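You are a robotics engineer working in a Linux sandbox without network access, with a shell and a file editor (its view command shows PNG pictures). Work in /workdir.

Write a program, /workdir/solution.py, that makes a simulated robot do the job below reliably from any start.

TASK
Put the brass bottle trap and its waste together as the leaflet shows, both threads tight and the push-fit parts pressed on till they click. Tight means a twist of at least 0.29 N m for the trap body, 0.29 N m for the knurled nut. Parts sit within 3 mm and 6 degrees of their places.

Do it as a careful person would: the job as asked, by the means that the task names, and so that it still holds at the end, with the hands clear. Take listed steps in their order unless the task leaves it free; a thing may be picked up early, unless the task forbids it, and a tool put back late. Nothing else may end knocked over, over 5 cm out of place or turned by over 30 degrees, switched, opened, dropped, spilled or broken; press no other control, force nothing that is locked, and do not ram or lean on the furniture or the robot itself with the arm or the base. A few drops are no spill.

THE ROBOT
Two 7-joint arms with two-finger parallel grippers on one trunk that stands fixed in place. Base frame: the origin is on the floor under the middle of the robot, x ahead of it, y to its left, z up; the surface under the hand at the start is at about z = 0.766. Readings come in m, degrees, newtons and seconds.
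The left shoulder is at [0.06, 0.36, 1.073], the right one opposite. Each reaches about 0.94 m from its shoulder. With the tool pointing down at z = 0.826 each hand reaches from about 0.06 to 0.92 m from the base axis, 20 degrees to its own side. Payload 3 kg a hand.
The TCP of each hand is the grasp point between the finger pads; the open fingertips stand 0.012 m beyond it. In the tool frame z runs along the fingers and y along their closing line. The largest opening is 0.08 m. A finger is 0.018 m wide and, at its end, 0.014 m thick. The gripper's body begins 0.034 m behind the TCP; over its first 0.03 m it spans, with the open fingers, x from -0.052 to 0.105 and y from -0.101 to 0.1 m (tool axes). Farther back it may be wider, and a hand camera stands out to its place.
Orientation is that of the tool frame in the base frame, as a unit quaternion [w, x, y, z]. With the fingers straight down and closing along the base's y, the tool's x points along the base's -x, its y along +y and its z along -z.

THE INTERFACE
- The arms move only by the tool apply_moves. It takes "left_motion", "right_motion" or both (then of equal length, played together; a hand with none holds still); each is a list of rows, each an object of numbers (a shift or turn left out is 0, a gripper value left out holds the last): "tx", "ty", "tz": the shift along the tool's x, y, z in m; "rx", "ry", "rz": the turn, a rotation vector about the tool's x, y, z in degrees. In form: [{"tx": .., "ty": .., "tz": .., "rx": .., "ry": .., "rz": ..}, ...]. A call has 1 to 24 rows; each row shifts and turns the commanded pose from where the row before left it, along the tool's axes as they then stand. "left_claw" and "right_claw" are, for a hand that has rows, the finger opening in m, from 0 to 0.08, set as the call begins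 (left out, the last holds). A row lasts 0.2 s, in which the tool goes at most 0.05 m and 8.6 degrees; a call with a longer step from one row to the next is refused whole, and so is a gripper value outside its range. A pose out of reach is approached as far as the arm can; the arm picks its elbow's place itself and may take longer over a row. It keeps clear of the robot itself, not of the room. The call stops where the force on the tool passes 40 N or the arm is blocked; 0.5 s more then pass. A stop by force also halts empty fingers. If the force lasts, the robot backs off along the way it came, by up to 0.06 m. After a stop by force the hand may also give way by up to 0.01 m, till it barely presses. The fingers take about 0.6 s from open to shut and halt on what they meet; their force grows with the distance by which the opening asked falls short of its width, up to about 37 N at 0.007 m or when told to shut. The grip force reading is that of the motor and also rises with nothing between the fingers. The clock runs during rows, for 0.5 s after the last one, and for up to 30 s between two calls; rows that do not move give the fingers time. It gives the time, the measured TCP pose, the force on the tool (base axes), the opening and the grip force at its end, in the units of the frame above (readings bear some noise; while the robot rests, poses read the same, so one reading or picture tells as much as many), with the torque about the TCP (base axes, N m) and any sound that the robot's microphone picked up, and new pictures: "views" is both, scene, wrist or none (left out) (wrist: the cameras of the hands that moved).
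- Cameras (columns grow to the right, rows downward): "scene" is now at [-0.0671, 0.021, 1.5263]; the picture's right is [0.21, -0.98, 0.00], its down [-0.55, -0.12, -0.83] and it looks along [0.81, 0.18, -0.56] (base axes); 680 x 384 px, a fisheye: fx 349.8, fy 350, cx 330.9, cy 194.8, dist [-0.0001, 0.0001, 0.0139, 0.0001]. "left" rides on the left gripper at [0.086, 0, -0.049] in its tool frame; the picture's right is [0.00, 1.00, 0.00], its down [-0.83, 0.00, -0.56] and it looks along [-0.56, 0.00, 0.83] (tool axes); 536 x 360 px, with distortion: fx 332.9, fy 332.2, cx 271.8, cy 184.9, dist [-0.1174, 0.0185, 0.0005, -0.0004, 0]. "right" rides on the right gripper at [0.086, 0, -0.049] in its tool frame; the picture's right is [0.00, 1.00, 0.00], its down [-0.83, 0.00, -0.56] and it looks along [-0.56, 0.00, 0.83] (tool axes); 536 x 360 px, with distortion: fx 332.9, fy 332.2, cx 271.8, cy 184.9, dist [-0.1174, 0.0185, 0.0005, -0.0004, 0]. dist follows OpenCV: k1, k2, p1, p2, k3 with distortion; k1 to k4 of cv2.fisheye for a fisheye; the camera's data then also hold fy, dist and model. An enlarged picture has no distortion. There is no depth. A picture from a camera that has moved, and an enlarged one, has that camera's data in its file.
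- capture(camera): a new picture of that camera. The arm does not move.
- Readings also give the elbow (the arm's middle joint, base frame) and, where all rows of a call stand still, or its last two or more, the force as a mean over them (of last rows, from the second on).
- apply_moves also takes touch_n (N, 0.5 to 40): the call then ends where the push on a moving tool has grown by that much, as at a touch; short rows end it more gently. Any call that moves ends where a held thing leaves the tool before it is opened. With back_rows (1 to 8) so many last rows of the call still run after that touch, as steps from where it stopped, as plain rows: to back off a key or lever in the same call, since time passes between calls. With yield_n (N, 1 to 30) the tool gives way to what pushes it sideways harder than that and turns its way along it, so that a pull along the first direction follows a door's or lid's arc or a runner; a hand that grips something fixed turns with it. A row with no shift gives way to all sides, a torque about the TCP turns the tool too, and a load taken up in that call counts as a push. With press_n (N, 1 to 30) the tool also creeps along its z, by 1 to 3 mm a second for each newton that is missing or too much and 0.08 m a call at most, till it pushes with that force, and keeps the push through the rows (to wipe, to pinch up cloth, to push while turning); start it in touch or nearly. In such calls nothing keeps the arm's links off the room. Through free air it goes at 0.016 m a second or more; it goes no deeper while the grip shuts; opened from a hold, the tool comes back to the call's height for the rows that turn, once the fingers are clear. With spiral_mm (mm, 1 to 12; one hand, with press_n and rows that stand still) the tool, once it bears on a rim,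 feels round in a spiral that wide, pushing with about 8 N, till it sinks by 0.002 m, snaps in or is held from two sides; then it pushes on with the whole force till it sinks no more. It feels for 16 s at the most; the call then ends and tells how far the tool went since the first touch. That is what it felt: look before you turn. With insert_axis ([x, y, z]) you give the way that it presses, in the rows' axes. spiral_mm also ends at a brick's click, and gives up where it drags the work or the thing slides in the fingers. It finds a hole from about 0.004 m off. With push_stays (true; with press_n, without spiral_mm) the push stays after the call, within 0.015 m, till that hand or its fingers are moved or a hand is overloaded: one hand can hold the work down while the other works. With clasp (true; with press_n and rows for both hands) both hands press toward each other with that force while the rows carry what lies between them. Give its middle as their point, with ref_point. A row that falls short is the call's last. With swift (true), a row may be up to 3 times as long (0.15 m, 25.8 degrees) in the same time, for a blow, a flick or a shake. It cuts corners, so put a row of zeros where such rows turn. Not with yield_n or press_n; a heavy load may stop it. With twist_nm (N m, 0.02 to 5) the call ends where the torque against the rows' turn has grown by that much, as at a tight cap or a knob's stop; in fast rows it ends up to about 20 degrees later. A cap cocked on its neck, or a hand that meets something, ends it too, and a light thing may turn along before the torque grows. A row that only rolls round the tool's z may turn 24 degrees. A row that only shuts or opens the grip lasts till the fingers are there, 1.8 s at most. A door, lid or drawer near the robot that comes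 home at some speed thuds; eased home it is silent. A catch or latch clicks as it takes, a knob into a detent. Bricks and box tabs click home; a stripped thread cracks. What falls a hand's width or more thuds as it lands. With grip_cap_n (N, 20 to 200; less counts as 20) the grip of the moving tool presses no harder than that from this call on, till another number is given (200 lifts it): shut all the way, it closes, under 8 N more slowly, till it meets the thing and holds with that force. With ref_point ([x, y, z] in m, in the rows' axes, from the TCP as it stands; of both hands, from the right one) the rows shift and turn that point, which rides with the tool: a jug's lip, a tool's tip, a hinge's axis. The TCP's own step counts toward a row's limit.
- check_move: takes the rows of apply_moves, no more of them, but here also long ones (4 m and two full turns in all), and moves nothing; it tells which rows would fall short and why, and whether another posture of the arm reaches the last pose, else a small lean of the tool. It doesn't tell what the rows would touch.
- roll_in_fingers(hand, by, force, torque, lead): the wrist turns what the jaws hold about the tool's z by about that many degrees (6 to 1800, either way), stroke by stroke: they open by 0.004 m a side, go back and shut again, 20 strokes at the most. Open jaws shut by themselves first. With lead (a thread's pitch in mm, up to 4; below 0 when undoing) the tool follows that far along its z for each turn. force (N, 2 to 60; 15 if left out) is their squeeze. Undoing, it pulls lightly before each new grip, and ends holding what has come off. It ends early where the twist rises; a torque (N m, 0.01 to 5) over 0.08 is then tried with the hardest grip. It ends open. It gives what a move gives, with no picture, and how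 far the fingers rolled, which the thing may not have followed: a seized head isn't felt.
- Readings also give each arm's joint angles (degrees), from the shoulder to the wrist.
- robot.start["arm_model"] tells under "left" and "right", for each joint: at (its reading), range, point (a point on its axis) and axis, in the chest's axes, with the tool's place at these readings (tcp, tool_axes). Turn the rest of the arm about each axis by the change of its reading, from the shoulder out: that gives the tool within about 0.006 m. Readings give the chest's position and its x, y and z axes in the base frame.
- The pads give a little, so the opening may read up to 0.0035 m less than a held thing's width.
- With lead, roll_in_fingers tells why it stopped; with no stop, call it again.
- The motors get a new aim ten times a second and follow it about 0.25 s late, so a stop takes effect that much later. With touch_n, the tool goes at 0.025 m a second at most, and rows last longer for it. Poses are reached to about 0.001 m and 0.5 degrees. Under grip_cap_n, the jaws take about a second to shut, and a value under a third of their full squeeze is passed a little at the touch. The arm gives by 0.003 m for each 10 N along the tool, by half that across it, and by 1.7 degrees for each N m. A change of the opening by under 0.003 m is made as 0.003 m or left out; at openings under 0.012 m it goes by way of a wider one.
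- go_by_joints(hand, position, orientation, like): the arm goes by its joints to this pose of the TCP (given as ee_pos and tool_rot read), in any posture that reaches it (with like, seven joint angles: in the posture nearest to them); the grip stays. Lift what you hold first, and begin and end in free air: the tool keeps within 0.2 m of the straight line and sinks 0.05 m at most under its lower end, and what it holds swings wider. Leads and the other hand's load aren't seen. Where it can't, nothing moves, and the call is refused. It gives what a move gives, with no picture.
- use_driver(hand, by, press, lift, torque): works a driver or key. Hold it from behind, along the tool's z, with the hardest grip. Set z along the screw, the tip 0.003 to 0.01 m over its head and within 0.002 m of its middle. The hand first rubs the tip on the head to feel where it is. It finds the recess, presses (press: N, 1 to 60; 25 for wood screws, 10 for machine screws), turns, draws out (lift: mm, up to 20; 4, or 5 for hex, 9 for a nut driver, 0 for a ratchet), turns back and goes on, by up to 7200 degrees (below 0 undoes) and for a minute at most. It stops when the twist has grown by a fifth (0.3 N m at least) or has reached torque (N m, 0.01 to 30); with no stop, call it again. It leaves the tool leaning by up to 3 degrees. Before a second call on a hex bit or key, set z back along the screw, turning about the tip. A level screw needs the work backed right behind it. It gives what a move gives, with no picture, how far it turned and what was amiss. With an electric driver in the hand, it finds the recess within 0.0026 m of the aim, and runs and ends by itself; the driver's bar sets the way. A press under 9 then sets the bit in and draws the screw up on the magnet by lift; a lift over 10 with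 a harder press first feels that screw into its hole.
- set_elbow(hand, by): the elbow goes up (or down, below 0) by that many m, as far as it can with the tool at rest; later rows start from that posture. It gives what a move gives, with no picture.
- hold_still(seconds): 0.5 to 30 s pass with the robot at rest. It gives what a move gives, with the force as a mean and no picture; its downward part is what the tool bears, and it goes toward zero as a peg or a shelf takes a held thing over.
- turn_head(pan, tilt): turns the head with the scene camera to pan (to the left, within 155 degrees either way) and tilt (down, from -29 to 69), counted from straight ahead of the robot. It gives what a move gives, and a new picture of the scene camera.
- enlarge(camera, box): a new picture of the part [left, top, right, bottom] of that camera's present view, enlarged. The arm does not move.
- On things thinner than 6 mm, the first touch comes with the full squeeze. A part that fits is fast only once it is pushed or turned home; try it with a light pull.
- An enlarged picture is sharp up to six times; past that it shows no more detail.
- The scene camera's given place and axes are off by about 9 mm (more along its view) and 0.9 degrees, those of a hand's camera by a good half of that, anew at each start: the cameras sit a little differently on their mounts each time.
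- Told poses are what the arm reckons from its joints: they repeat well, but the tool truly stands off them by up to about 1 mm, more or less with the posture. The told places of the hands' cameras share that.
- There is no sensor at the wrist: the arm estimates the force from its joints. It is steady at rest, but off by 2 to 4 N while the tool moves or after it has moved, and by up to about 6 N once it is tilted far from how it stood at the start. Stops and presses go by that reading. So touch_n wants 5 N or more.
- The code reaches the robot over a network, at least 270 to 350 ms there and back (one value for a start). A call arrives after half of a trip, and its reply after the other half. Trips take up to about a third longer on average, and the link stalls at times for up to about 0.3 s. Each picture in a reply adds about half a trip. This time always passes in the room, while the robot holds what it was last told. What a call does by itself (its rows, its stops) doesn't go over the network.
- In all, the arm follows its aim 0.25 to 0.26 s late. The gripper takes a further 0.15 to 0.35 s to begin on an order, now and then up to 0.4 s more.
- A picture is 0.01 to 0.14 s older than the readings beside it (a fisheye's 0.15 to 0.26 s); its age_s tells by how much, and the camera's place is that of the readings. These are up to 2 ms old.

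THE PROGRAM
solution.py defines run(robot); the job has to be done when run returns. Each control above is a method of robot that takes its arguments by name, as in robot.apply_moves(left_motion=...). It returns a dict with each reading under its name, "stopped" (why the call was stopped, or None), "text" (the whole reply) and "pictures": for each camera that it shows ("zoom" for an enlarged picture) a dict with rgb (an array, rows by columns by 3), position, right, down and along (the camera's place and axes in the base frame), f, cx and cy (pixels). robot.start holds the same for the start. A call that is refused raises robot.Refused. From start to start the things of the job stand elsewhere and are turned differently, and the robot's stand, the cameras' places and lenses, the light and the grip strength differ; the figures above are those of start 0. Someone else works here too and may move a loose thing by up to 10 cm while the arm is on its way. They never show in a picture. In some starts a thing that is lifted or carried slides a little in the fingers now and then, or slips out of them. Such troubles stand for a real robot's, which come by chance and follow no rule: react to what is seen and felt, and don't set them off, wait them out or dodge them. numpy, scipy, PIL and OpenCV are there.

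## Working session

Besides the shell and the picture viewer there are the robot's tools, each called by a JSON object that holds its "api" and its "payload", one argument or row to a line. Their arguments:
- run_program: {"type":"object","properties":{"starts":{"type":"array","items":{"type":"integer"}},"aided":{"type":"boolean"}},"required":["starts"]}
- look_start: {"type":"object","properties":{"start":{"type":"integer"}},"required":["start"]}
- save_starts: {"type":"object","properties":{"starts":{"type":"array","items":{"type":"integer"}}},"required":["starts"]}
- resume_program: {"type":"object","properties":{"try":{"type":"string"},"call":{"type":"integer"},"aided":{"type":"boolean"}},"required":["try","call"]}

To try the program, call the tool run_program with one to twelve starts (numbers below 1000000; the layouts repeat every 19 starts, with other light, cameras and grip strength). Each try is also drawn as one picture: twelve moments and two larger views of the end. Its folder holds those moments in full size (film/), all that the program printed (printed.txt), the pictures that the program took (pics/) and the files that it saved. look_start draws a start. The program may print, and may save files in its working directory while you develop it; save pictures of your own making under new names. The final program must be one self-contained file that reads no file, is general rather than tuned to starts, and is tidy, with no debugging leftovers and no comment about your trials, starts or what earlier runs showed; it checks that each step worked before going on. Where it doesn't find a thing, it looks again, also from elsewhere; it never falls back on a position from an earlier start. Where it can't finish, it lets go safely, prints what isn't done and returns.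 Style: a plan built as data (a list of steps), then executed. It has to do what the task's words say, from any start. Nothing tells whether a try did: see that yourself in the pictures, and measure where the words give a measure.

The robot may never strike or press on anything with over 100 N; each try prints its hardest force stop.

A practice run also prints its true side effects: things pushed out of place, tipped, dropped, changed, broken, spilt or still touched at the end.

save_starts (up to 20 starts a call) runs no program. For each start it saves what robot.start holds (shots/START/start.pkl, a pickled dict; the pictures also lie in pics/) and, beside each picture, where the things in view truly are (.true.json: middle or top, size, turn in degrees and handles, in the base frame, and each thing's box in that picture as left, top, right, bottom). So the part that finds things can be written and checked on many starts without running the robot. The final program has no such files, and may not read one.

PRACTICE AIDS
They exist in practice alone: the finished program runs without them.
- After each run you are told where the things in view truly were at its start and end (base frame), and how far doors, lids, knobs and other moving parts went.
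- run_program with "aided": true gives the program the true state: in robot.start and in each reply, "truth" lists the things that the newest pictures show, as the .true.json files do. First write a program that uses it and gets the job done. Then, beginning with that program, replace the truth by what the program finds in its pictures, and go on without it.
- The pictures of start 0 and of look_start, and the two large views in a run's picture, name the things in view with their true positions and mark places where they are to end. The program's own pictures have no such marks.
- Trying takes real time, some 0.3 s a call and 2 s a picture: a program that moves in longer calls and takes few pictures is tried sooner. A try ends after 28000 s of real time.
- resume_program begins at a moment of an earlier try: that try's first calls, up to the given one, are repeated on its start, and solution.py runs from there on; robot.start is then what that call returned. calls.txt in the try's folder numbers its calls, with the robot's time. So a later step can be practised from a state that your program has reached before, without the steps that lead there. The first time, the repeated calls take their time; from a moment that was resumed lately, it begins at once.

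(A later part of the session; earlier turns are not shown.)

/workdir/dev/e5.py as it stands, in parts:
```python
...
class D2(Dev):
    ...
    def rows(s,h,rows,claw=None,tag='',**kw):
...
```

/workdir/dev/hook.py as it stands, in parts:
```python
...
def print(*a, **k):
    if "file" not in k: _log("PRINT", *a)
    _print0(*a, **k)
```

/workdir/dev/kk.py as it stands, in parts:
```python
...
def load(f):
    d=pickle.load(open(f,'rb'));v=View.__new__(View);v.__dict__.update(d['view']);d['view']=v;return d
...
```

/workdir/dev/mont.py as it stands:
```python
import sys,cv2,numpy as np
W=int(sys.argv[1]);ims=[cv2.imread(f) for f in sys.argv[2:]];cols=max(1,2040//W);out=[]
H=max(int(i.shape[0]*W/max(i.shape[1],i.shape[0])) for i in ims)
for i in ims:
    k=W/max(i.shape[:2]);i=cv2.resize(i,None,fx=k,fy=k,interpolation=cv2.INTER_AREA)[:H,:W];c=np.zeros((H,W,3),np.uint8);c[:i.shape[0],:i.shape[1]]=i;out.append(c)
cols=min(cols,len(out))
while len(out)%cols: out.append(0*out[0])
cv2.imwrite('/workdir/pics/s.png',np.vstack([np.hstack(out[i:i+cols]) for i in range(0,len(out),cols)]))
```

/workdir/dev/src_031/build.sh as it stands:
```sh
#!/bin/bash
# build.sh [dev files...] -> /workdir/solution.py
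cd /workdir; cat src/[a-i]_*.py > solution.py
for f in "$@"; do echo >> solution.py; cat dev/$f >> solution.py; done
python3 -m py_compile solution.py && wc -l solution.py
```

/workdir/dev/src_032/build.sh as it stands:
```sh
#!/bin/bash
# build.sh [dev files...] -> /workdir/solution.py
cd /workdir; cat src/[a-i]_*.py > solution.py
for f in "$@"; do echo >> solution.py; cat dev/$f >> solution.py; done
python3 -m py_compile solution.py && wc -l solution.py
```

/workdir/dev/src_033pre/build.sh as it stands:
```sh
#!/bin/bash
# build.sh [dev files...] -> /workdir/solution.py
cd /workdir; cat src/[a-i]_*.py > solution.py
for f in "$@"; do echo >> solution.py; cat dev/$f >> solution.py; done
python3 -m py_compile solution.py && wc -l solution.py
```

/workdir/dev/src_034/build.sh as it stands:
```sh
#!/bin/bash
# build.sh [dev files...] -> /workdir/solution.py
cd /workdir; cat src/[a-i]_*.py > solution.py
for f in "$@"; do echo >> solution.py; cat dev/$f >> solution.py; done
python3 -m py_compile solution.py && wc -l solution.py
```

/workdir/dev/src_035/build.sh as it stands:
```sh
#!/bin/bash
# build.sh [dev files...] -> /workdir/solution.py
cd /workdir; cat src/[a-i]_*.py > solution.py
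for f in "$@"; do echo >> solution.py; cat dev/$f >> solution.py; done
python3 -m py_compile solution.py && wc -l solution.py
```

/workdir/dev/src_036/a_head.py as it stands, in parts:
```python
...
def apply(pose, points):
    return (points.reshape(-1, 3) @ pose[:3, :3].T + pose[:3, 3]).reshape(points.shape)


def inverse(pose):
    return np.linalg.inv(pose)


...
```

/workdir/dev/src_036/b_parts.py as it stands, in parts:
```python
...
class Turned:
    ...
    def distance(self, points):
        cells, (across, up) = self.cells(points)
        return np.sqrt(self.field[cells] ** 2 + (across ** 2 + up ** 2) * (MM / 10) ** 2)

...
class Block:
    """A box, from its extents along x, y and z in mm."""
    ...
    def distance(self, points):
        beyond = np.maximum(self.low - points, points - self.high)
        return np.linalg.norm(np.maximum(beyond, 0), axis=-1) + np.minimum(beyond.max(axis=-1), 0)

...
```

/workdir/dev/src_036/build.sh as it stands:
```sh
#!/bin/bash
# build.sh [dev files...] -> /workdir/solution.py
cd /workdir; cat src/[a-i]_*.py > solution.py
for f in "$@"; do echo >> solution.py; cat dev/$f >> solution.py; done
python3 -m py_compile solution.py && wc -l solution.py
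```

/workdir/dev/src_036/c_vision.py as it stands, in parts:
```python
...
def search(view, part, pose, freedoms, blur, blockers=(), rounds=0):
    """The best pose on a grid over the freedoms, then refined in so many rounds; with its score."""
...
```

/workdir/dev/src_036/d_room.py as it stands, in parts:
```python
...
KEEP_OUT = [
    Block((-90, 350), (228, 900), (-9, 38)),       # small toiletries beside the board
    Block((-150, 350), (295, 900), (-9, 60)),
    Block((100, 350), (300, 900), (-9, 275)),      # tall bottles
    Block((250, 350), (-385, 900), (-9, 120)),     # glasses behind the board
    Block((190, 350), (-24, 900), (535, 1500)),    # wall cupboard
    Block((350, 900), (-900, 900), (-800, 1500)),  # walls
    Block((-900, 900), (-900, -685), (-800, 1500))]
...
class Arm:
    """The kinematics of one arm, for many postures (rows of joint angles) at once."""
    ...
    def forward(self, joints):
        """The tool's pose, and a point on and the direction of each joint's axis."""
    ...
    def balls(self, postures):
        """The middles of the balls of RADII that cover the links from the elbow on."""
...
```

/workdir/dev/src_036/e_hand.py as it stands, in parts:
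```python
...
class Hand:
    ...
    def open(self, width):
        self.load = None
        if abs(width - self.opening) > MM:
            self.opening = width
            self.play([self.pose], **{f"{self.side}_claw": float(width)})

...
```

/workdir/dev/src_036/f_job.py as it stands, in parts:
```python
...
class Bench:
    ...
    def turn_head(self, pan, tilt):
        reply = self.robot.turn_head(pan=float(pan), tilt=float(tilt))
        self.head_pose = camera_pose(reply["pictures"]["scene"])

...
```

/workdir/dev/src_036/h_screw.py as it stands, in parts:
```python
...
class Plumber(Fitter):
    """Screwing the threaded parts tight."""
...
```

View /workdir/runs/036_start242/film.png

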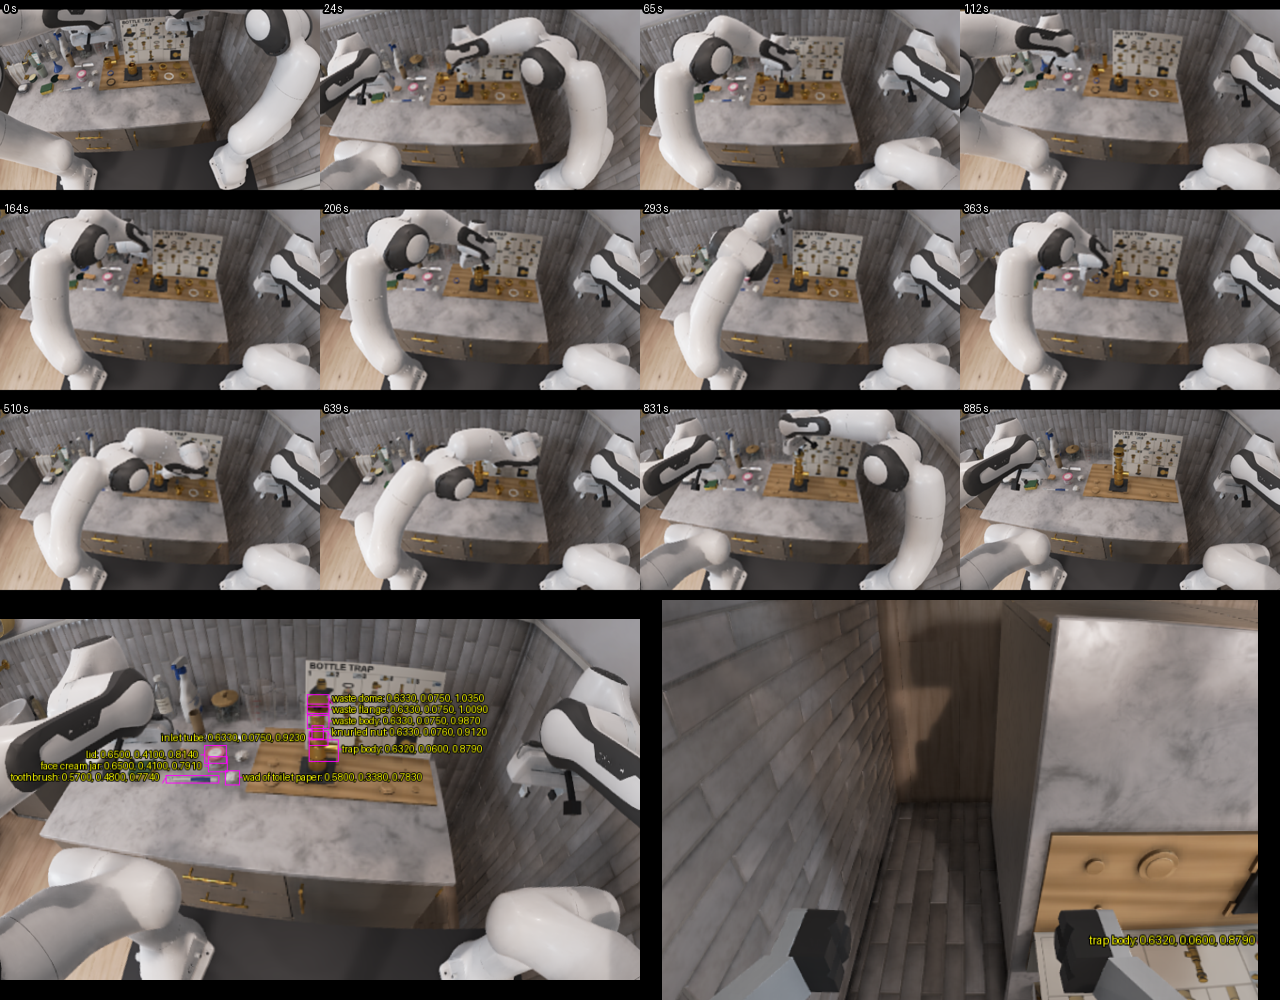

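```bash
cd /workdir; sed -n 118,175p runs/036_start242/calls.txt | tr '\n' ';'; echo; sed -n 118,165p runs/036_start245/calls.txt | tr '\n' ';'; echo; ls runs/036_start242/pics | sed -n 40,64p | tr '\n' ' '; ls runs/036_start245/film; sed -n 1,60p dev/mock.py; for r in runs/034_start236 runs/031_start223 runs/031_start226; do echo $r; awk '/===== 6/,/===== 7/' $r/log.txt | grep -E "apply|go_by" | cut -c1-200 | head -16; done
```

```text
118 290.3 s go_by_joints;119 292.8 s go_by_joints;120 294.0 s apply_moves;121 295.6 s apply_moves;122 296.0 s enlarge;123 297.6 s apply_moves;124 297.9 s enlarge;125 299.4 s apply_moves;126 302.2 s apply_moves;127 303.6 s apply_moves;128 305.0 s apply_moves;129 309.1 s apply_moves;130 311.8 s apply_moves;131 313.8 s go_by_joints;132 316.7 s go_by_joints;133 319.1 s apply_moves;134 321.5 s go_by_joints;135 323.2 s go_by_joints;136 326.6 s go_by_joints;137 328.3 s go_by_joints;138 330.2 s apply_moves;139 330.5 s enlarge;140 334.0 s apply_moves;141 339.6 s apply_moves;142 340.6 s apply_moves;143 342.8 s apply_moves;144 344.4 s apply_moves;145 344.7 s enlarge;146 351.9 s apply_moves;147 354.8 s go_by_joints;148 357.6 s go_by_joints;149 359.3 s apply_moves;150 360.5 s apply_moves;151 360.8 s enlarge;152 362.5 s apply_moves;153 362.8 s enlarge;154 364.3 s apply_moves;155 366.6 s apply_moves;156 369.0 s apply_moves;157 370.4 s apply_moves;158 373.8 s apply_moves;159 376.7 s go_by_joints;160 377.1 s enlarge;161 380.1 s apply_moves;162 385.3 s apply_moves;163 386.8 s apply_moves;164 388.2 s apply_moves;165 388.5 s enlarge;166 401.1 s go_by_joints;167 403.2 s go_by_joints;168 406.5 s go_by_joints;169 408.9 s go_by_joints;170 410.4 s apply_moves;171 410.7 s enlarge;172 412.4 s apply_moves;173 412.7 s enlarge;174 414.2 s apply_moves;175 416.6 s apply_moves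;
118 287.5 s go_by_joints;119 288.9 s apply_moves;120 290.2 s apply_moves;121 290.6 s enlarge;122 292.2 s apply_moves;123 292.6 s enlarge;124 294.0 s apply_moves;125 296.6 s apply_moves;126 298.6 s apply_moves;127 300.0 s apply_moves;128 304.1 s apply_moves;129 306.1 s apply_moves;130 308.2 s go_by_joints;131 311.5 s go_by_joints;132 313.3 s go_by_joints;133 313.6 s enlarge;134 317.1 s apply_moves;135 322.7 s apply_moves;136 323.9 s apply_moves;137 325.8 s apply_moves;138 327.3 s apply_moves;139 327.6 s enlarge;140 335.0 s apply_moves;141 339.5 s go_by_joints;142 341.3 s apply_moves;143 342.7 s apply_moves;144 343.0 s enlarge;145 344.8 s apply_moves;146 345.1 s enlarge;147 346.6 s apply_moves;148 348.9 s apply_moves;149 350.3 s apply_moves;150 351.7 s apply_moves;151 355.7 s apply_moves;152 358.7 s go_by_joints;153 359.0 s enlarge;154 362.1 s apply_moves;155 367.3 s apply_moves;156 368.5 s apply_moves;157 370.7 s apply_moves;158 371.0 s enlarge;159 384.1 s go_by_joints;160 386.1 s go_by_joints;161 388.6 s go_by_joints;162 390.9 s go_by_joints;163 392.1 s apply_moves;164 392.4 s enlarge;165 394.1 s apply_moves;
054_zoom.png 067_zoom.json 067_zoom.png 073_zoom.json 073_zoom.png 077_zoom.json 077_zoom.png 080_zoom.json 080_zoom.png 082_zoom.json 082_zoom.png 092_zoom.json 092_zoom.png 099_zoom.json 099_zoom.png 102_zoom.json 102_zoom.png 143_zoom.json 143_zoom.png 150_zoom.json 150_zoom.png 152_zoom.json 152_zoom.png 169_zoom.json 169_zoom.png 00_0s.png
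01_24s.png
02_54s.png
03_119s.png
04_156s.png
05_197s.png
06_246s.png
07_306s.png
08_384s.png
09_545s.png
10_683s.png
11_840s.png
"""crude local stand-in for the simulator: python3 mock.py START [move=PART] [slip=PART]"""
import sys,pickle,time,json
src=open('/workdir/solution.py').read()
exec(compile(src,'/workdir/solution.py','exec'),globals())
np.set_printoptions(precision=3,suppress=True,linewidth=200)
BB={(0,2):(.583,.125),(1,4,10):(.583,.075),(3,):(.583,-.025),(5,11):(.683,.025),(6,12):(.683,.125),(7,13,16):(.583,.025),(8,14,17):(.633,.075),(9,15,18):(.683,.075)}
HOME={BLACK_SEAL:(-.055,.135),WASHER:(.022,.145),BODY:(.1,.1645),TUBE:(.175,.11),CATCHER:(.035,-.115),NUT:(.037,-.19),WASTE:(-.05,-.125),WHITE_SEAL:(-.05,-.215),FLANGE:(-.05,-.305),DOME:(.037,-.28)}
COL={'brass':(200,150,50),'blue':(40,80,170),'white':(235,235,235),'dark':(45,45,45)}
class Mock:
    class Refused(Exception): pass
    def __init__(s,n,opts):
        s.start=st=pickle.load(open(f'/workdir/shots/{n}/start.pkl','rb'));s.B=np.r_[[v for k,v in BB.items() if n%19 in k][0],.775];s.opts=opts
        s.P={p:shift(s.B+[*xy,p.pedestal*MM])@turn(Z*-90) for p,xy in HOME.items()};s.P[BOTTLE]=shift(s.B)
        if n%19==1: s.P[CATCHER]=shift([.432,.1,.766])@CATCHER.resting(108,float(opts.get('h',178)))
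        if n%19==2: s.P[TUBE]=shift([.428,.088,.766])@TUBE.resting(90,float(opts.get('h',0)))
        if 'dome31' in opts: s.P[DOME]=shift(s.B+[.035,-.27,0])@DOME.resting(31,float(opts['dome31']))
        s.H={h:Hand(s,h,[]) for h in('left','right')};s.pose={h:s.H[h].measured for h in s.H};s.q={h:s.H[h].joints for h in s.H};s.w={h:.08 for h in s.H};s.held={h:None for h in s.H}
        s.head=camera_pose(st['pictures']['scene']);s.t=0;s.n=0;s.on=set();s.turned={BODY:0,NUT:0};s.M=0;s.rng=np.random.default_rng(n)
        s.err={c:shift(s.rng.normal(0,.003,3))@turn(s.rng.normal(0,.3,3)) for c in('left','right','scene')}
        s.room=Room(shift(s.B));s.worst=1
    def reply(s,stop=None,text=''):
        r=dict(stopped=stop,text=text,clock=s.t,pictures={});s.n+=1
        for h in s.H:
            r.update({h+'_ee_pos':s.pose[h][:3,3].round(4).tolist(),h+'_tool_rot':np.roll(Rotation.from_matrix(s.pose[h][:3,:3]).as_quat(),1).tolist(),h+'_gripper_width':s.w[h],h+'_joint angles':s.q[h].tolist(),h+'_moment':[0,0,s.M],h+'_wrist_force':[0,0,0],h+'_grip_force':0})
        return r
    def pic(s,T,**k): return dict(position=T[:3,3],right=T[:3,0],down=T[:3,1],along=T[:3,2],**k)
    def turn_head(s,pan,tilt):
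        s.head=shift([-.077,0,1.503])@turn(Z*pan)@turn(Y*tilt)@np.array([[0,0,1,0],[-1,0,0,0],[0,-1,0,0],[0,0,0,1.]]);r=s.reply();r['pictures']['scene']=s.pic(s.head);s.t+=2;return r
    def enlarge(s,camera,box):
        L=s.start['pictures'][camera];T=s.head if camera=='scene' else s.pose[camera]@s.H[camera].mount
        c=np.array([(u,v) for u in(box[0],box[2]) for v in(box[1],box[3])],float);d=np.array([[box[0]-L['cx'],box[1]-L['cy']],[box[2]-L['cx'],box[3]-L['cy']]])/L['f']
        if camera=='scene': d=np.tan(d)
        W=L['rgb'].shape[1];f=W/(d[1]-d[0]).max();size=((d[1]-d[0])*f).astype(int);cc=-d[0]*f;C=inverse(T@s.err[camera]);im=np.full((size[1]*2,size[0]*2,3),170,np.uint8)
        def px(P): l=apply(C,P);return (2*(cc+f*l[...,:2]/np.maximum(l[...,2:],.01))+.5)*8,l
        def top(b,col): cv2.fillConvexPoly(im,px(s.B+np.array([[b.low[0],b.low[1],b.high[2]],[b.low[0],b.high[1],b.high[2]],b.high,[b.high[0],b.low[1],b.high[2]]]))[0].clip(-1e6,1e6).astype(np.int32),col,shift=3)
        top(BOARD,(190,150,105));top(STAND,(70,70,72));Q=[]
        for p,T_ in s.P.items():
            for sh,pose in p.solids(T_):
                if sh is STAND: continue
                sec=[a+(b-a)*i/k for a,b in zip(sh.section,np.roll(sh.section,-1,0)) for k in[int(np.linalg.norm(b-a)/.004)+1] for i in range(k)];sec=np.array(sec+sec[:1]);an=np.linspace(0,2*np.pi,41)
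                G=apply(pose,np.stack([sec[:,:1]*np.cos(an),sec[:,:1]*np.sin(an),sec[:,1:]+0*an],-1));q=np.stack([G[:-1,:-1],G[:-1,1:],G[1:,1:],G[1:,:-1]],2).reshape(-1,4,3)
                nn=unit(np.cross(q[:,2]-q[:,0],q[:,3]-q[:,1])+1e-15);u,l=px(q);ok=(l[...,2].min(1)>.02)&((nn*(T[:3,3]-q[:,0])).sum(1)>0)
                Q+=[(-np.linalg.norm(l[i].mean(0)),u[i],np.array(COL[p.colour])*(.72+.28*nn[i]@unit(np.array([-.3,.2,1])))*(.5+.5*(nn[i,2]>.5))**.6) for i in np.nonzero(ok)[0]]
        for _,u,col in sorted(Q,key=lambda a:a[0]): cv2.fillConvexPoly(im,u.clip(-1e6,1e6).astype(np.int32),col.tolist(),shift=3)
        im=cv2.resize(im,tuple(size),interpolation=cv2.INTER_AREA);im=(im*[1,.97,.9]+s.rng.normal(0,1,im.shape)).clip(0,255).astype(np.uint8)
        s.t+=.5;s.n+=1;return dict(pictures={'zoom':s.pic(T,rgb=im,f=f,cx=cc[0],cy=cc[1])})
    def check(s,h,what):
        s.room.loose={p:T for p,T in s.P.items() if not(s.held[h] and p is s.held[h][0]) and p is not BOTTLE}
        g=s.room.hand_clearance(s.pose[h][None],hand_balls(s.w[h]),list(s.P))[0];a=s.room.clearance(s.H[h].arm.balls(s.q[h][None]),Arm.RADII)[0]
        if min(g+.0035,a+.005)<0 or s.H[h].arm.play(s.q[h])<4: print('  !! %s hand %.1f arm %.1f play %.0f'%(what,g*1e3,a*1e3,s.H[h].arm.play(s.q[h])),s.pose[h][:3,3]-s.B)
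    def go_by_joints(s,hand,position,orientation,like):
        h=hand;T=shift(position);T[:3,:3]=Rotation.from_quat(np.roll(orientation,-1)).as_matrix();s.pose[h]=T;q,ok=s.H[h].arm.solve(T[None],np.array([like]),10);assert ok[0];s.q[h]=q[0];s.t+=3.2;s.carry(h);s.check(h,'gj');return s.reply(s.slip(h))
    def carry(s,h):
        if s.held[h]: s.P[s.held[h][0]]=s.pose[h]@s.held[h][1]
    def slip(s,h):
        if s.held[h] and s.opts.get('slip')==s.held[h][0].name and s.pose[h][2,3]>.9:
            p=s.held[h][0];del s.opts['slip'];s.held[h]=None;s.w[h]=0;s.P[p]=shift(s.B+[-.16,-.1,-.009])@p.resting((p.rests+(0,))[0],float(s.opts.get('h',40)));return 'the held thing left the tool'
        if s.held[h] and s.opts.get('slide')==s.held[h][0].name and s.pose[h][2,3]>.9:
            del s.opts['slide'];s.held[h]=(s.held[h][0],shift([.002,0,.003])@turn(Y*9)@s.held[h][1]);s.carry(h)
    def apply_moves(s,**k):
runs/034_start236
 127   312     apply l 3  [551.8  74.5 982.2] y14.7 l0.2 F [1.1, 1.7, -1.9] M [-0.12, 0.15, -0.03] w50.8 q [ 32   9  -1 120   0  50  45]  
 128   314     go_by l 0  [635.  137.9 963. ] y-27.8 l9.3 F [0.4, 1.5, 0.5] M [-0.17, 0.08, 0.15] w50.8 q [ 40  20 -22 110  21  54 -22]  
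 129   317     go_by l 0  [717.  201.4 983. ] y-75.1 l15.0 F [2.9, 0.9, -0.5] M [-0.07, 0.17, 0.05] w50.8 q [ 43  29 -37  99  38  56 -86]  
 130   318     apply l 3  [796.8 202.4 952.1] y-75.1 l14.9 F [0.0, 0.9, 0.5] M [-0.1, -0.08, 0.06] w50.8 q [ 32  45 -32  76  41  63 -85]  
 131   320     apply l 1 {'_claw': 0.0454} [796.6 202.3 952.3] y-75.1 l15.1 F [0.8, 1.0, -0.3] M [-0.17, -0.03, 0.04] w45.7 q [ 32  45 -32  76  41  63 -85]  
 133   322     apply l 2  [804.7 192.4 909.8] y-75.1 l15.1 F [1.6, 2.0, 1.3] M [-0.11, 0.14, 0.09] w45.7 q [ 31  50 -31  74  44  61 -86]  
 135   324     apply l 1  [804.6 193.3 909.9] y-75.1 l15.0 F [0.8, 1.0, 0.9] M [-0.02, 0.1, 0.14] w45.7 q [ 31  50 -31  74  44  60 -86]  
 136   326     apply l 9 {'touch_n': 7} [806.4 184.6 875.6] y-75.1 l15.0 F [1.0, 2.2, -1.1] M [-0.06, 0.05, 0.07] w45.7 q [ 31  54 -29  73  44  58 -86]  
 137   328     apply l 1 {'grip_cap_n': 200, '_claw': 0.0} [806.5 184.6 875.4] y-75.1 l15.0 F [0.8, 1.8, -1.1] M [0.01, 0.04, 0.1] w31.8 q [ 31  54 -29  73  44  58 -86]  
 138   330     apply l 3  [806.4 184.9 905.3] y-75.1 l15.0 F [1.1, 0.2, -2.4] M [-0.02, 0.07, 0.03] w31.8 q [ 31  51 -30  73  43  60 -85]  
 139   333     apply l 5  [ 726.4  185.  1054.1] y-75.1 l15.1 F [1.1, 0.5, -1.7] M [0.12, 0.18, 0.03] w31.6 q [ 44  27 -39  92  34  64 -81]  
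 140   335     go_by l 0  [ 550.8   73.3 1055.8] y-74.6 l15.0 F [1.8, 1.4, -1.9] M [-0.08, 0.29, 0.04] w31.6 q [ 29   0  -1 124  15  47 -56]  
 141   337     apply l 3  [ 630.8   73.7 1047.2] y-74.6 l15.0 F [1.5, 1.6, -1.6] M [-0.13, 0.26, 0.15] w31.6 q [ 27  12  -2 109  16  50 -60]  
 143   339     apply l 3  [ 632.3   75.1 1015.9] y-74.6 l16.1 F [1.3, 0.2, 0.5] M [0.08, 0.11, 0.15] w31.6 q [ 26  14  -2 112  18  44 -62]  
 144   345     apply l 24 {'touch_n': 8} [631.6  74.9 968.7] y-74.6 l16.1 F [0.1, 0.2, 2.8] M [0.18, 0.05, 0.16] w31.6 q [ 22  18   3 114  18  39 -63]  
 145   346     apply l 1 {'touch_n': 8} [631.7  74.9 968.6] y-74.6 l16.1 F [-0.2, 0.4, 7.1] M [0.19, 0.12, 0.15] w31.6 q [ 22  18   3 114  18  39 -63]  
runs/031_start223
 115   282     apply l 2  [ 632.4   75.5 1012.3] y14.8 l0.0 F [0.5, 0.3, 0.3] M [-0.11, 0.14, -0.24] w50.6 q [ 29  19  -3 102   1  59  40]  
 116   285     go_by l 0  [727.8 172.4 979.4] y-22.8 l10.6 F [1.1, -0.5, 1.5] M [-0.14, -0.02, -0.09] w50.6 q [ 36  35 -29  86  29  68 -24]  
 117   287     go_by l 0  [ 803.5  203.3 1012.3] y-74.9 l14.9 F [0.1, -1.1, 1.4] M [-0.15, -0.01, -0.17] w50.6 q [ 39  49 -49  70  51  75 -86]  
 118   289     apply l 2  [803.5 203.7 952.9] y-74.8 l14.8 F [1.5, -0.7, 2.5] M [0.0, 0.18, -0.06] w50.6 q [ 39  52 -46  73  53  69 -89]  
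 119   290     apply l 1 {'_claw': 0.0454} [803.5 203.9 952.8] y-74.8 l14.8 F [1.2, -0.5, 1.6] M [0.01, 0.16, -0.19] w45.6 q [ 39  52 -46  73  53  69 -89]  
 121   292     apply l 2  [805.3 193.8 910.7] y-74.8 l14.8 F [0.1, -1.5, 2.2] M [0.07, 0.0, -0.12] w45.6 q [ 39  56 -45  73  56  66 -90]  
 123   294     apply l 1  [805.3 193.8 910.3] y-74.8 l14.8 F [0.2, -1.5, 2.2] M [0.09, -0.02, -0.1] w45.6 q [ 39  56 -45  73  56  66 -90]  
 124   297     apply l 10 {'touch_n': 7} [808.  185.2 875.8] y-74.8 l14.8 F [1.1, -0.9, 1.3] M [0.02, 0.13, 0.08] w45.6 q [ 38  59 -43  72  56  63 -90]  
 125   298     apply l 1 {'grip_cap_n': 200, '_claw': 0.0} [808. 185. 876.] y-74.8 l14.8 F [1.2, -1.0, 1.3] M [0.04, 0.12, 0.08] w31.7 q [ 38  59 -43  72  56  63 -90]  
 126   300     apply l 3  [807.7 184.4 905.4] y-74.8 l14.8 F [1.7, -0.9, 0.9] M [0.07, 0.22, -0.15] w31.7 q [ 38  56 -43  72  55  65 -88]  
 127   302     apply l 3  [707.6 243.7 905.8] y-74.8 l14.8 F [0.5, -0.9, -0.3] M [0.12, 0.01, 0.01] w31.7 q [  51   40  -50  104   56   56 -101]  
 128   304     go_by l 0  [619.6 181.4 951.6] y-87.3 l20.9 F [0.4, 0.3, -0.9] M [-0.04, 0.06, -0.22] w31.7 q [ 38  18 -27 116  36  56 -96]  
 129   306     go_by l 0  [ 530.9  135.2 1047.6] y-104.5 l15.1 F [0.5, -0.7, -0.1] M [0.02, 0.05, -0.21] w31.7 q [ 35  -4 -13 128  17  56 -93]  
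 130   307     apply l 3  [ 631.5   76.2 1048.1] y-104.5 l15.2 F [-0.2, -1.0, 1.0] M [0.06, -0.02, -0.14] w31.7 q [ 28  16  -6 102  19  61 -91]  
 132   310     apply l 3  [ 632.5   77.  1016.6] y-104.6 l11.6 F [1.0, -0.9, 0.8] M [-0.01, 0.09, -0.16] w31.7 q [ 29  17  -6 105  16  57 -90]  
 133   312     apply l 24 {'touch_n': 8} [ 632.8   76.9 1012.6] y-104.6 l11.4 F [0.5, -0.4, 1.0] M [-0.05, 0.0, -0.02] w31.7 q [ 29  18  -6 105  16  56 -90] stopped in row 6 (left hand): the force on 
runs/031_start226
 119   279     apply l 2  [ 632.3   75.8 1011.9] y14.7 l0.1 F [-2.4, -0.9, 0.3] M [0.1, -0.09, -0.01] w50.8 q [ 28  19  -2 102   1  59  41]  
 120   282     go_by l 0  [727.4 172.  977.2] y-22.8 l10.9 F [-2.6, -1.1, -0.8] M [0.14, -0.15, 0.07] w50.8 q [ 36  36 -29  86  29  68 -24]  
 121   284     go_by l 0  [ 803.4  204.5 1011.7] y-75.1 l14.8 F [-3.0, -1.5, 0.3] M [0.15, -0.24, 0.11] w50.8 q [ 40  49 -49  70  52  75 -87]  
 122   286     apply l 2  [803.  204.4 951.7] y-74.9 l14.9 F [-3.1, -2.7, 0.0] M [0.37, -0.22, 0.2] w50.8 q [ 39  52 -46  74  53  68 -89]  
 123   287     apply l 1 {'_claw': 0.0454} [802.9 204.1 951.6] y-75.0 l14.8 F [-3.0, -3.0, -0.4] M [0.4, -0.22, 0.19] w45.8 q [ 39  52 -46  74  53  68 -89]  
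 125   289     apply l 2  [804.8 193.  908.9] y-75.0 l14.8 F [-1.3, -1.9, 1.8] M [0.18, -0.11, 0.09] w45.8 q [ 39  56 -45  73  56  66 -90]  
 127   291     apply l 1  [804.7 193.2 909.2] y-75.0 l14.8 F [0.1, -2.0, 1.8] M [0.21, -0.01, 0.05] w45.8 q [ 39  56 -45  73  56  66 -90]  
 128   293     apply l 9 {'touch_n': 7} [807.3 184.6 874.5] y-75.0 l14.8 F [-2.5, -2.1, 1.6] M [0.21, -0.04, 0.19] w45.8 q [ 38  59 -43  72  57  63 -90]  
 129   295     apply l 1 {'grip_cap_n': 200, '_claw': 0.0} [807.4 184.6 874.6] y-75.0 l14.8 F [-2.6, -2.1, 1.6] M [0.24, -0.09, 0.2] w31.7 q [ 38  59 -43  72  57  63 -90]  
 130   297     apply l 3  [807.  183.8 904.7] y-75.0 l14.8 F [-1.2, -1.4, -4.6] M [-0.1, 0.04, 0.12] w31.7 q [ 39  56 -44  72  55  65 -89]  
 131   300     apply l 3  [707.4 243.5 905.5] y-75.0 l14.8 F [-2.7, 0.0, -2.0] M [-0.09, -0.25, 0.15] w31.7 q [  51   40  -50  104   56   56 -101]  
 132   302     go_by l 0  [620.3 181.4 951.5] y-87.4 l20.7 F [-0.9, -1.6, -1.9] M [0.15, -0.02, 0.04] w31.7 q [ 38  18 -27 116  36  56 -96]  
 133   304     go_by l 0  [ 532.8  134.  1046.8] y-104.6 l15.1 F [-1.4, -4.6, -0.8] M [0.54, -0.28, 0.1] w31.7 q [ 34  -3 -13 127  17  55 -93]  
 134   306     apply l 3  [ 632.5   75.2 1046.9] y-104.6 l15.1 F [-2.7, -0.5, -2.0] M [0.06, -0.14, 0.17] w31.7 q [ 30  16  -8 102  20  61 -92]  
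 136   309     apply l 3  [ 633.4   76.8 1015.2] y-104.6 l16.9 F [-1.5, -2.5, 1.4] M [0.32, -0.06, 0.02] w31.7 q [ 28  18  -7 104  22  58 -94]  
 137   315     apply l 24 {'touch_n': 8} [633.8  76.4 971.3] y-104.7 l16.7 F [0.0, -2.8, 1.1] M [0.39, -0.05, 0.08] w31.7 q [ 28  21  -6 106  24  53 -96] stopped in row 24 (left hand): the force on th
```

View /workdir/runs/036_start242/film/06_293s.png

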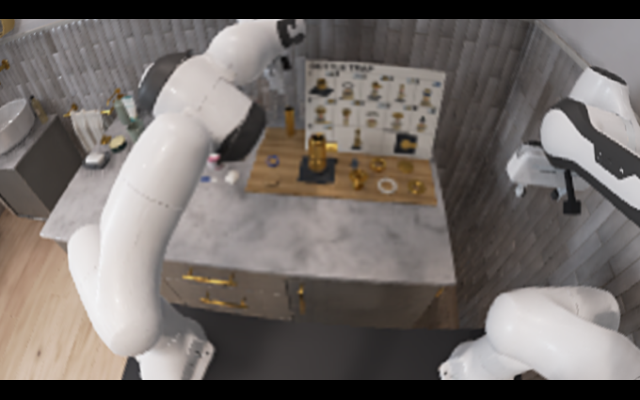

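```bash
cd /workdir; cp solution.py dev/solution_036.py; python3 - <<'E'
import json,glob
seen=set()
for f in glob.glob('/workdir/shots/*/pics/*.true.json'):
    d=json.load(open(f)); d=d if isinstance(d,list) else d.get('things',d)
    for t in d:
        if 'cupboard' in t['name'] and (t['name'],int(f.split('/')[3])%19) not in seen and int(f.split('/')[3])%19 in (8,14,17,0,7):
            seen.add((t['name'],int(f.split('/')[3])%19)); print(f.split('/')[3],{k:v for k,v in t.items() if k!='box'})
E
cat > solution.py <<'E'
import cv2
def run(robot):
    s = robot.start
    print(s["text"][:1800])
    for pan, tilt in ((20, 0),):
        r = robot.turn_head(pan=pan, tilt=tilt)
        cv2.imwrite("head_%d.png" % tilt, r["pictures"]["scene"]["rgb"][..., ::-1])
        print({k: v for k, v in r["pictures"]["scene"].items() if k != "rgb"})
    for t in r.get("truth", []):
        if "cup" in t["name"]: print(t)
E
```

```text
(no output)
```

{"api": "resume_program", "payload": {
  "try": "036_start242",
  "call": 129,
  "aided": true
}}

```text
start 242: the program ran to its end; ended at 311 s after 1 calls; force stops 1, the hardest at 40 N; side effects: trap tube is still touched; cupboard door2 is still touched; picture: runs/037_start242/film.png
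truly, at the start (base frame, m): black seal middle [0.578, 0.21, 0.785], turned -90.0 degrees; inlet tube middle [0.808, 0.185, 0.83], turned -90.0 degrees; blue washer middle [0.655, 0.22, 0.786], turned -90.0 degrees; white seal middle [0.583, -0.14, 0.786], turned -90.0 degrees; hair catcher middle [0.668, -0.04, 0.793], turned -90.0 degrees; trap body middle [0.733, 0.224, 0.808], turned -90.0 degrees; knurled nut middle [0.67, -0.115, 0.784], turned -90.0 degrees; waste body middle [0.583, -0.05, 0.8], turned -90.0 degrees; waste flange middle [0.583, -0.23, 0.784], turned -90.0 degrees; waste dome middle [0.67, -0.205, 0.783], turned -90.0 degrees; bottle trap leaflet middle [0.785, -0.085, 0.923], turned -90.0 degrees; wad of toilet paper middle [0.58, 0.338, 0.783], turned 8.0 degrees; trap bottle middle [0.633, 0.075, 0.816], turned -90.0 degrees; wad of toilet paper middle [0.674, 0.328, 0.785], turned 121.0 degrees; lid middle [0.65, 0.41, 0.814], turned -90.0 degrees; bottle trap board middle [0.688, -0.005, 0.779], turned -90.0 degrees
truly, at the end (base frame, m): black seal middle [0.633, 0.076, 0.843], turned -97.0 degrees; inlet tube middle [0.702, 0.237, 1.147], turned -91.0 degrees; blue washer middle [0.655, 0.22, 0.786], turned -90.0 degrees; white seal middle [0.583, -0.14, 0.786], turned -90.0 degrees; hair catcher middle [0.668, -0.04, 0.793], turned -90.0 degrees; trap body middle [0.633, 0.06, 0.879], turned -89.0 degrees; knurled nut middle [0.67, -0.115, 0.784], turned -90.0 degrees; waste body middle [0.583, -0.05, 0.8], turned -90.0 degrees; waste flange middle [0.583, -0.23, 0.784], turned -90.0 degrees; waste dome middle [0.67, -0.205, 0.783], turned -90.0 degrees; measuring jug middle [0.905, 0.295, 0.838], turned -94.0 degrees;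 lid middle [0.65, 0.41, 0.814], turned -90.0 degrees; wad of toilet paper middle [0.674, 0.328, 0.785], turned 121.0 degrees; right wall cupboard door middle [0.797, 0.2, 1.619], turned to 0.0 degrees (shut 0.0, open 108.0); wad of toilet paper middle [0.58, 0.338, 0.783], turned 8.0 degrees; trap bottle middle [0.633, 0.076, 0.816], turned -90.0 degrees
truly, parts that move: right wall cupboard door turns from 0 (shut) to 108 (open) degrees: 0 at the start, 0 to 0 on the way, 0 at the end
clock: 309.1
left_ee_pos: [0.7062, 0.2384, 1.1914]
left_tool_rot: [0.066, 0.601, 0.789, -0.109]
left_wrist_force: [-1.4, -1.7, 0.5]
left_moment: [0.01, 0.08, -0.24]
left_gripper_width: 0.0316
left_grip_force: 39.9
left_joint angles: [49.8, 29.7, -61.1, 75.4, 39.9, 92.9, -82.5]
left_elbow: [0.239, 0.2602, 1.3281]
right_ee_pos: [0.3305, -0.4092, 1.0799]
right_tool_rot: [0.0, 0.001, 1.0, -0.002]
right_wrist_force: [-0.4, 0.0, 0.4]
right_moment: [-0.03, -0.11, 0.0]
right_gripper_width: 0.08
right_grip_force: 0.0
right_joint angles: [-0.4, -53.8, -8.6, 161.3, -7.5, 72.3, -3.1]
right_elbow: [-0.1471, -0.3711, 1.3249]
left joints allow a turn about the tool's z of: [130.0, -210.0]
chest position: [0.0001, 0.0001, 1.0731]
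chest axes: [[1.0, -0.0002, 0.0], [0.0002, 1.0, 0.0], [0.0, 0.0, 1.0]]
head pan, tilt: [6.4, 49.8]
stops so far: 1, the hardest at 40 N
stopped in row 9 (left hand): the force on the tool passed its limit at 40 N (the readings are from after the stop); the commanded pose is now the measured one
{'position': array([-0.0674,  0.0352,  1.5878]), 'right': array([ 0.3421, -0.9396,  0.    ]), 'down': array([-1.6e-03, -6.0e-04, -1.0e+00]), 'along': array([ 0.9396,  0.3421, -0.0017]), 'f': 349.8, 'cx': 330.9, 'cy': 194.8, 'fy': 350.0, 'dist': array([-0.0001,  0.0001,  0.0139,  0.0001]), 'model': 'fisheye', 'age_s': 0.159}
{'name': 'right wall cupboard door', 'centre': [0.797, 0.2, 1.619], 'handles': [[0.764, 0.314, 1.44]], 'moves': 'turns', 'axis': [0.0, 0.0, 1.0], 'pivot': [0.788, 0.052, 1.62], 'now': -0.0, 'shut_open': [0.0, 108.0]}
```

```bash
cd /workdir; cp dev/solution_036.py solution.py; ls runs/037_start242 runs/037_start242/pics; cat > dev/t_cup.py <<'E'
from kk import *
class R: Refused=Exception
r=R(); r.start=pickle.load(open('/workdir/runs/035_start312/start.pkl','rb'))
d=pickle.load(open('/workdir/runs/035_start312/step03.pkl','rb')); st=d['state']
p=Plumber(r); h=p.hands[0]
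q=np.array([[49.8, 29.7, -61.1, 75.4, 39.9, 92.9, -82.5]])
T,pts,ax=h.arm.forward(q); print(T[0][:3,3]); print(st['kit'][:3,3])
np.set_printoptions(precision=3)
print(np.c_[h.arm.balls(q)[0],Arm.RADII]); print(pts[0])
E
cd dev; python3 t_cup.py; python3 -c "
import cv2
im=cv2.imread('/workdir/runs/037_start242/head_0.png'); cv2.imwrite('/workdir/pics/s.png',cv2.resize(im,None,fx=2,fy=2,interpolation=cv2.INTER_CUBIC))"
```

```text
runs/037_start242:
calls.txt
film
film.png
head_0.png
pics
printed.txt
solution.py

runs/037_start242/pics:
160_scene.json
160_scene.png
[0.71 0.24 1.19]
[0.63 0.07 0.77]
[[0.161 0.24  1.347 0.075]
 [0.234 0.296 1.345 0.075]
 [0.243 0.225 1.31  0.075]
 [0.377 0.244 1.4   0.07 ]
 [0.449 0.304 1.387 0.06 ]
 [0.524 0.344 1.379 0.05 ]
 [0.614 0.352 1.379 0.07 ]
 [0.626 0.27  1.4   0.065]
 [0.712 0.297 1.416 0.065]
 [0.711 0.281 1.353 0.065]
 [0.709 0.27  1.312 0.058]]
[[0.06  0.36  1.073]
 [0.06  0.36  1.073]
 [0.161 0.24  1.347]
 [0.238 0.261 1.328]
 [0.625 0.28  1.397]
 [0.625 0.28  1.397]
 [0.709 0.264 1.288]]
```

View /workdir/pics/s.png

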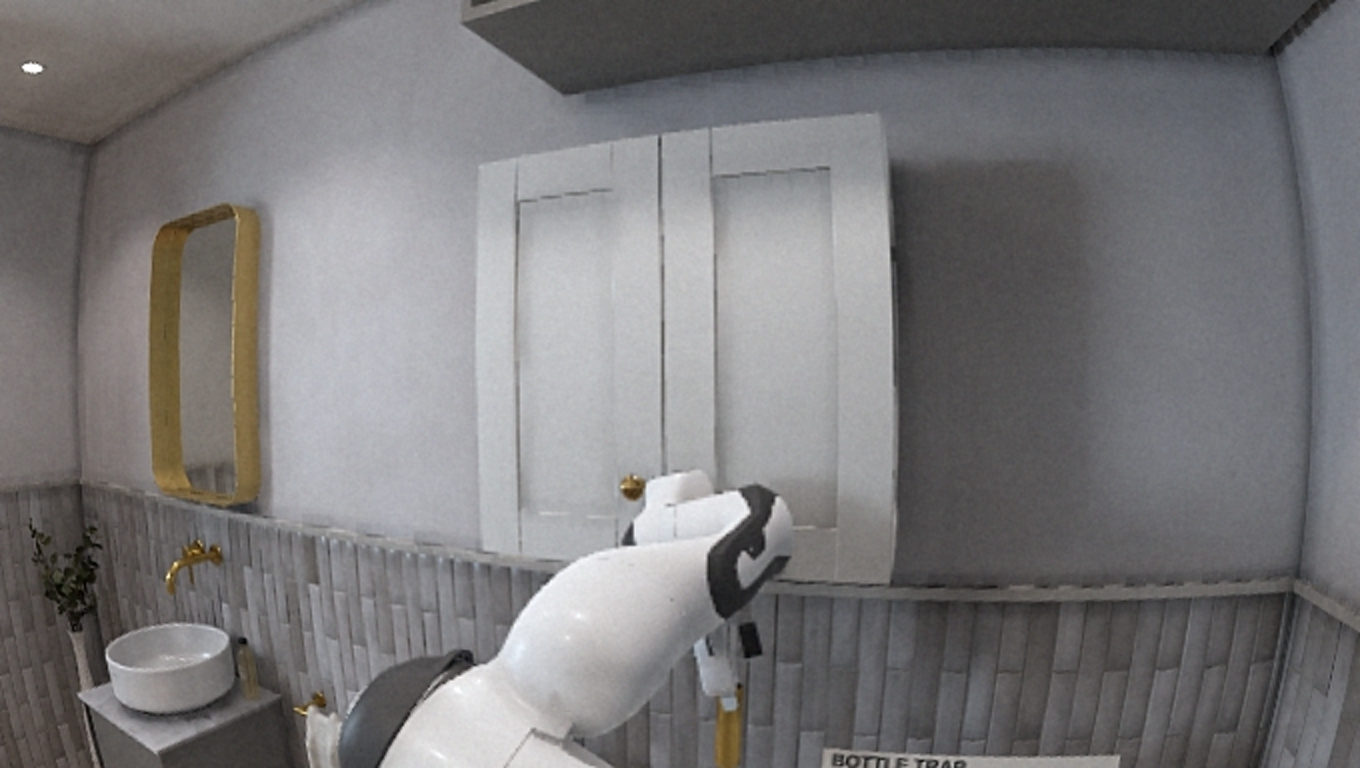

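```bash
cd /workdir; python3 - <<'E'
f='src/d_room.py'; s=open(f).read()
old="    Block((190, 350), (-24, 900), (535, 1500)),    # wall cupboard\n"
new="    Block((145, 350), (-30, 900), (540, 1500)),    # wall cupboard\n    Block((105, 145), (215, 335), (640, 690)),     # its knobs\n"
assert old in s; open(f,'w').write(s.replace(old,new))
E
cat > dev/t_cup2.py <<'E'
from kk import *
import re
class R: Refused=Exception
for run in sorted(glob.glob('/workdir/runs/03[14]_*')+glob.glob('/workdir/runs/029_*')):
    r=R(); r.start=pickle.load(open(run+'/start.pkl','rb'))
    st=pickle.load(open(run+'/step03.pkl','rb'))['state']
    p=Plumber(r); rows=[];step=''
    for l in open(run+'/log.txt'):
        if '=====' in l: step=l.split('=====')[1].split()[0]
        m=re.search(r'^ *(\d+) +\d+ +(apply|go_by) ([lr]) .* q \[([^\]]*)\]',l)
        if m:
            h=p.hands[m[3]=='r']; q=np.array([m[4].split()],float); b=apply(inverse(st['kit']),h.arm.balls(q)[0])
            g=min((k.distance(b)-Arm.RADII).min() for k in KEEP_OUT[4:6]); rows.append((g,m[1],step))
    rows.sort(); print(run[14:],st['kit'][:2,3],' '.join('%.0f@%s/s%s'%(g*1e3,n,s) for g,n,s in rows[:7] if g<0.03))
E
cd dev; python3 t_cup2.py
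```

```text
029_start213 [0.58 0.07] 11@148/s6
029_start214 [0.68 0.03] 
029_start215 [0.68 0.13] 
029_start216 [0.58 0.02] 23@125/s6
029_start217 [0.63 0.08] 13@110/s6 25@120/s6
029_start218 [0.68 0.07] 
029_start219 [0.59 0.08] -15@339/s13 8@123/s6
029_start220 [0.68 0.02] 10@136/s6
031_start221 [0.68 0.12] 12@217/s6
031_start222 [0.58 0.03] -21@91/s4 -0@144/s6 6@81/s4 12@154/s6
031_start223 [0.63 0.08] 14@117/s6
031_start224 [0.68 0.07] 
031_start225 [0.58 0.03] 5@132/s6
031_start226 [0.63 0.08] 13@121/s6
031_start227 [0.68 0.07] 11@137/s6
031_start228 [0.58 0.13] 
034_start229 [0.58 0.08] 12@80/s4 14@151/s6
034_start230 [0.58 0.12] -1@263/s6 2@259/s6 4@352/s6 10@166/s6 11@383/s6 13@379/s6 14@354/s6
034_start231 [ 0.58 -0.03] 6@143/s6 30@133/s6
034_start232 [0.58 0.07] 15@142/s6
034_start233 [0.68 0.03] 8@125/s6
034_start234 [0.68 0.13] 
034_start235 [0.58 0.03] 5@121/s6 9@131/s6
034_start236 [0.63 0.07] -20@78/s4 -19@68/s4 10@139/s6
034_start237 [0.68 0.08] 11@127/s6
034_start238 [0.58 0.08] 
```

```bash
cd /workdir; src/build.sh; ls shots | tr '\n' ' '; sed -n 60,100p dev/mock.py | tail -22 | cut -c1-220; cd dev; (OMP_NUM_THREADS=1 timeout 420 python3 mock.py 14 > /tmp/m14.txt 2>&1 &) ; (OMP_NUM_THREADS=1 timeout 420 python3 mock.py 7 > /tmp/m7.txt 2>&1 &); cd ..; ls runs/036_start239/pics | grep png | sed -n 22,40p | tr '\n' ' '; ls runs/036_start239/film
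```

```text
1959 solution.py
0 1 10 1008 1009 11 12 13 14 15 16 17 18 19 2 20 21 22 3 39 4 40 5 6 7 8 9         for r in rows:
            v=np.array([r[a] for a in ROW]);roll=abs(v[3:5]).max()<.01
            if np.linalg.norm(v[:3])>.05 or np.linalg.norm(v[3:])>(24 if roll else 8.6): raise s.Refused('row too long %s'%v)
            T=s.pose[h]@shift(v[:3])@turn(v[3:]);s.t+=.2;tip=apply(T,Z*.012)-s.B
            if 'touch_n' in k:
                lack=0
                if len(s.on)==0 and np.hypot(*tip[:2])<.03: lack=.083-tip[2]
                elif not s.held[h] and s.w[h]<.024 and tip[2]<.0113 and any(p.wall and np.linalg.norm(T[:2,3]-P[:2,3])<.03 and P[2,3]>.78 for p,P in s.P.items()): lack=.0113-tip[2]
                if s.held[h] and np.hypot(*((T@s.held[h][1])[:2,3]-s.B[:2]))<.01:
                    st=[t for t in PLAN if isinstance(t,PutOn) and t.part is s.held[h][0]][0];lack=(st.release if st.part.wall else st.rest)*MM+.775-(T@s.held[h][1])[2,3]
                if not s.held[h] and s.w[h]<.05 and k['touch_n']>11:
                    if hasattr(s,'cocked'): s.P[s.cocked[0]]=shift(s.B+Z*s.cocked[1]*MM)
                    lack=max([p.highest(s.P[p]) for p in s.on if p is not TUBE],default=0)-.775-tip[2]
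                if lack>0 and T[2,3]<s.pose[h][2,3]: T=shift(Z*lack)@T;stop="as was asked; row's line"
            if s.held[h] and s.held[h][0] in s.on and s.held[h][0] in s.turned:
                p=s.held[h][0];d=-rotation_of(T@inverse(s.pose[h]))[2];s.turned[p]+=d;s.M=min(.55,max(0,.1+.055*(s.turned[p]-1090)))
                s.P[p]=shift(-Z*d*.002/360)@s.P[p]@turn(-Z*d)
                if s.M>k.get('twist_nm',9): stop='the torque grew by the amount asked'
                s.pose[h]=T
            else: s.pose[h]=T;s.carry(h)
            q,ok=s.H[h].arm.solve(T[None],s.q[h][None],5);s.q[h]=q[0]
            if not ok[0]: print('  !! out of reach',T[:3,3])
072_zoom.png 077_zoom.png 079_zoom.png 089_zoom.png 096_zoom.png 100_zoom.png 154_zoom.png 161_zoom.png 163_zoom.png 172_zoom.png 174_zoom.png 183_zoom.png 190_zoom.png 196_zoom.png 198_zoom.png 205_zoom.png 211_zoom.png 218_zoom.png 220_zoom.png 00_0s.png
01_24s.png
02_70s.png
03_118s.png
04_153s.png
05_217s.png
06_270s.png
07_377s.png
08_474s.png
09_589s.png
10_813s.png
11_894s.png
```

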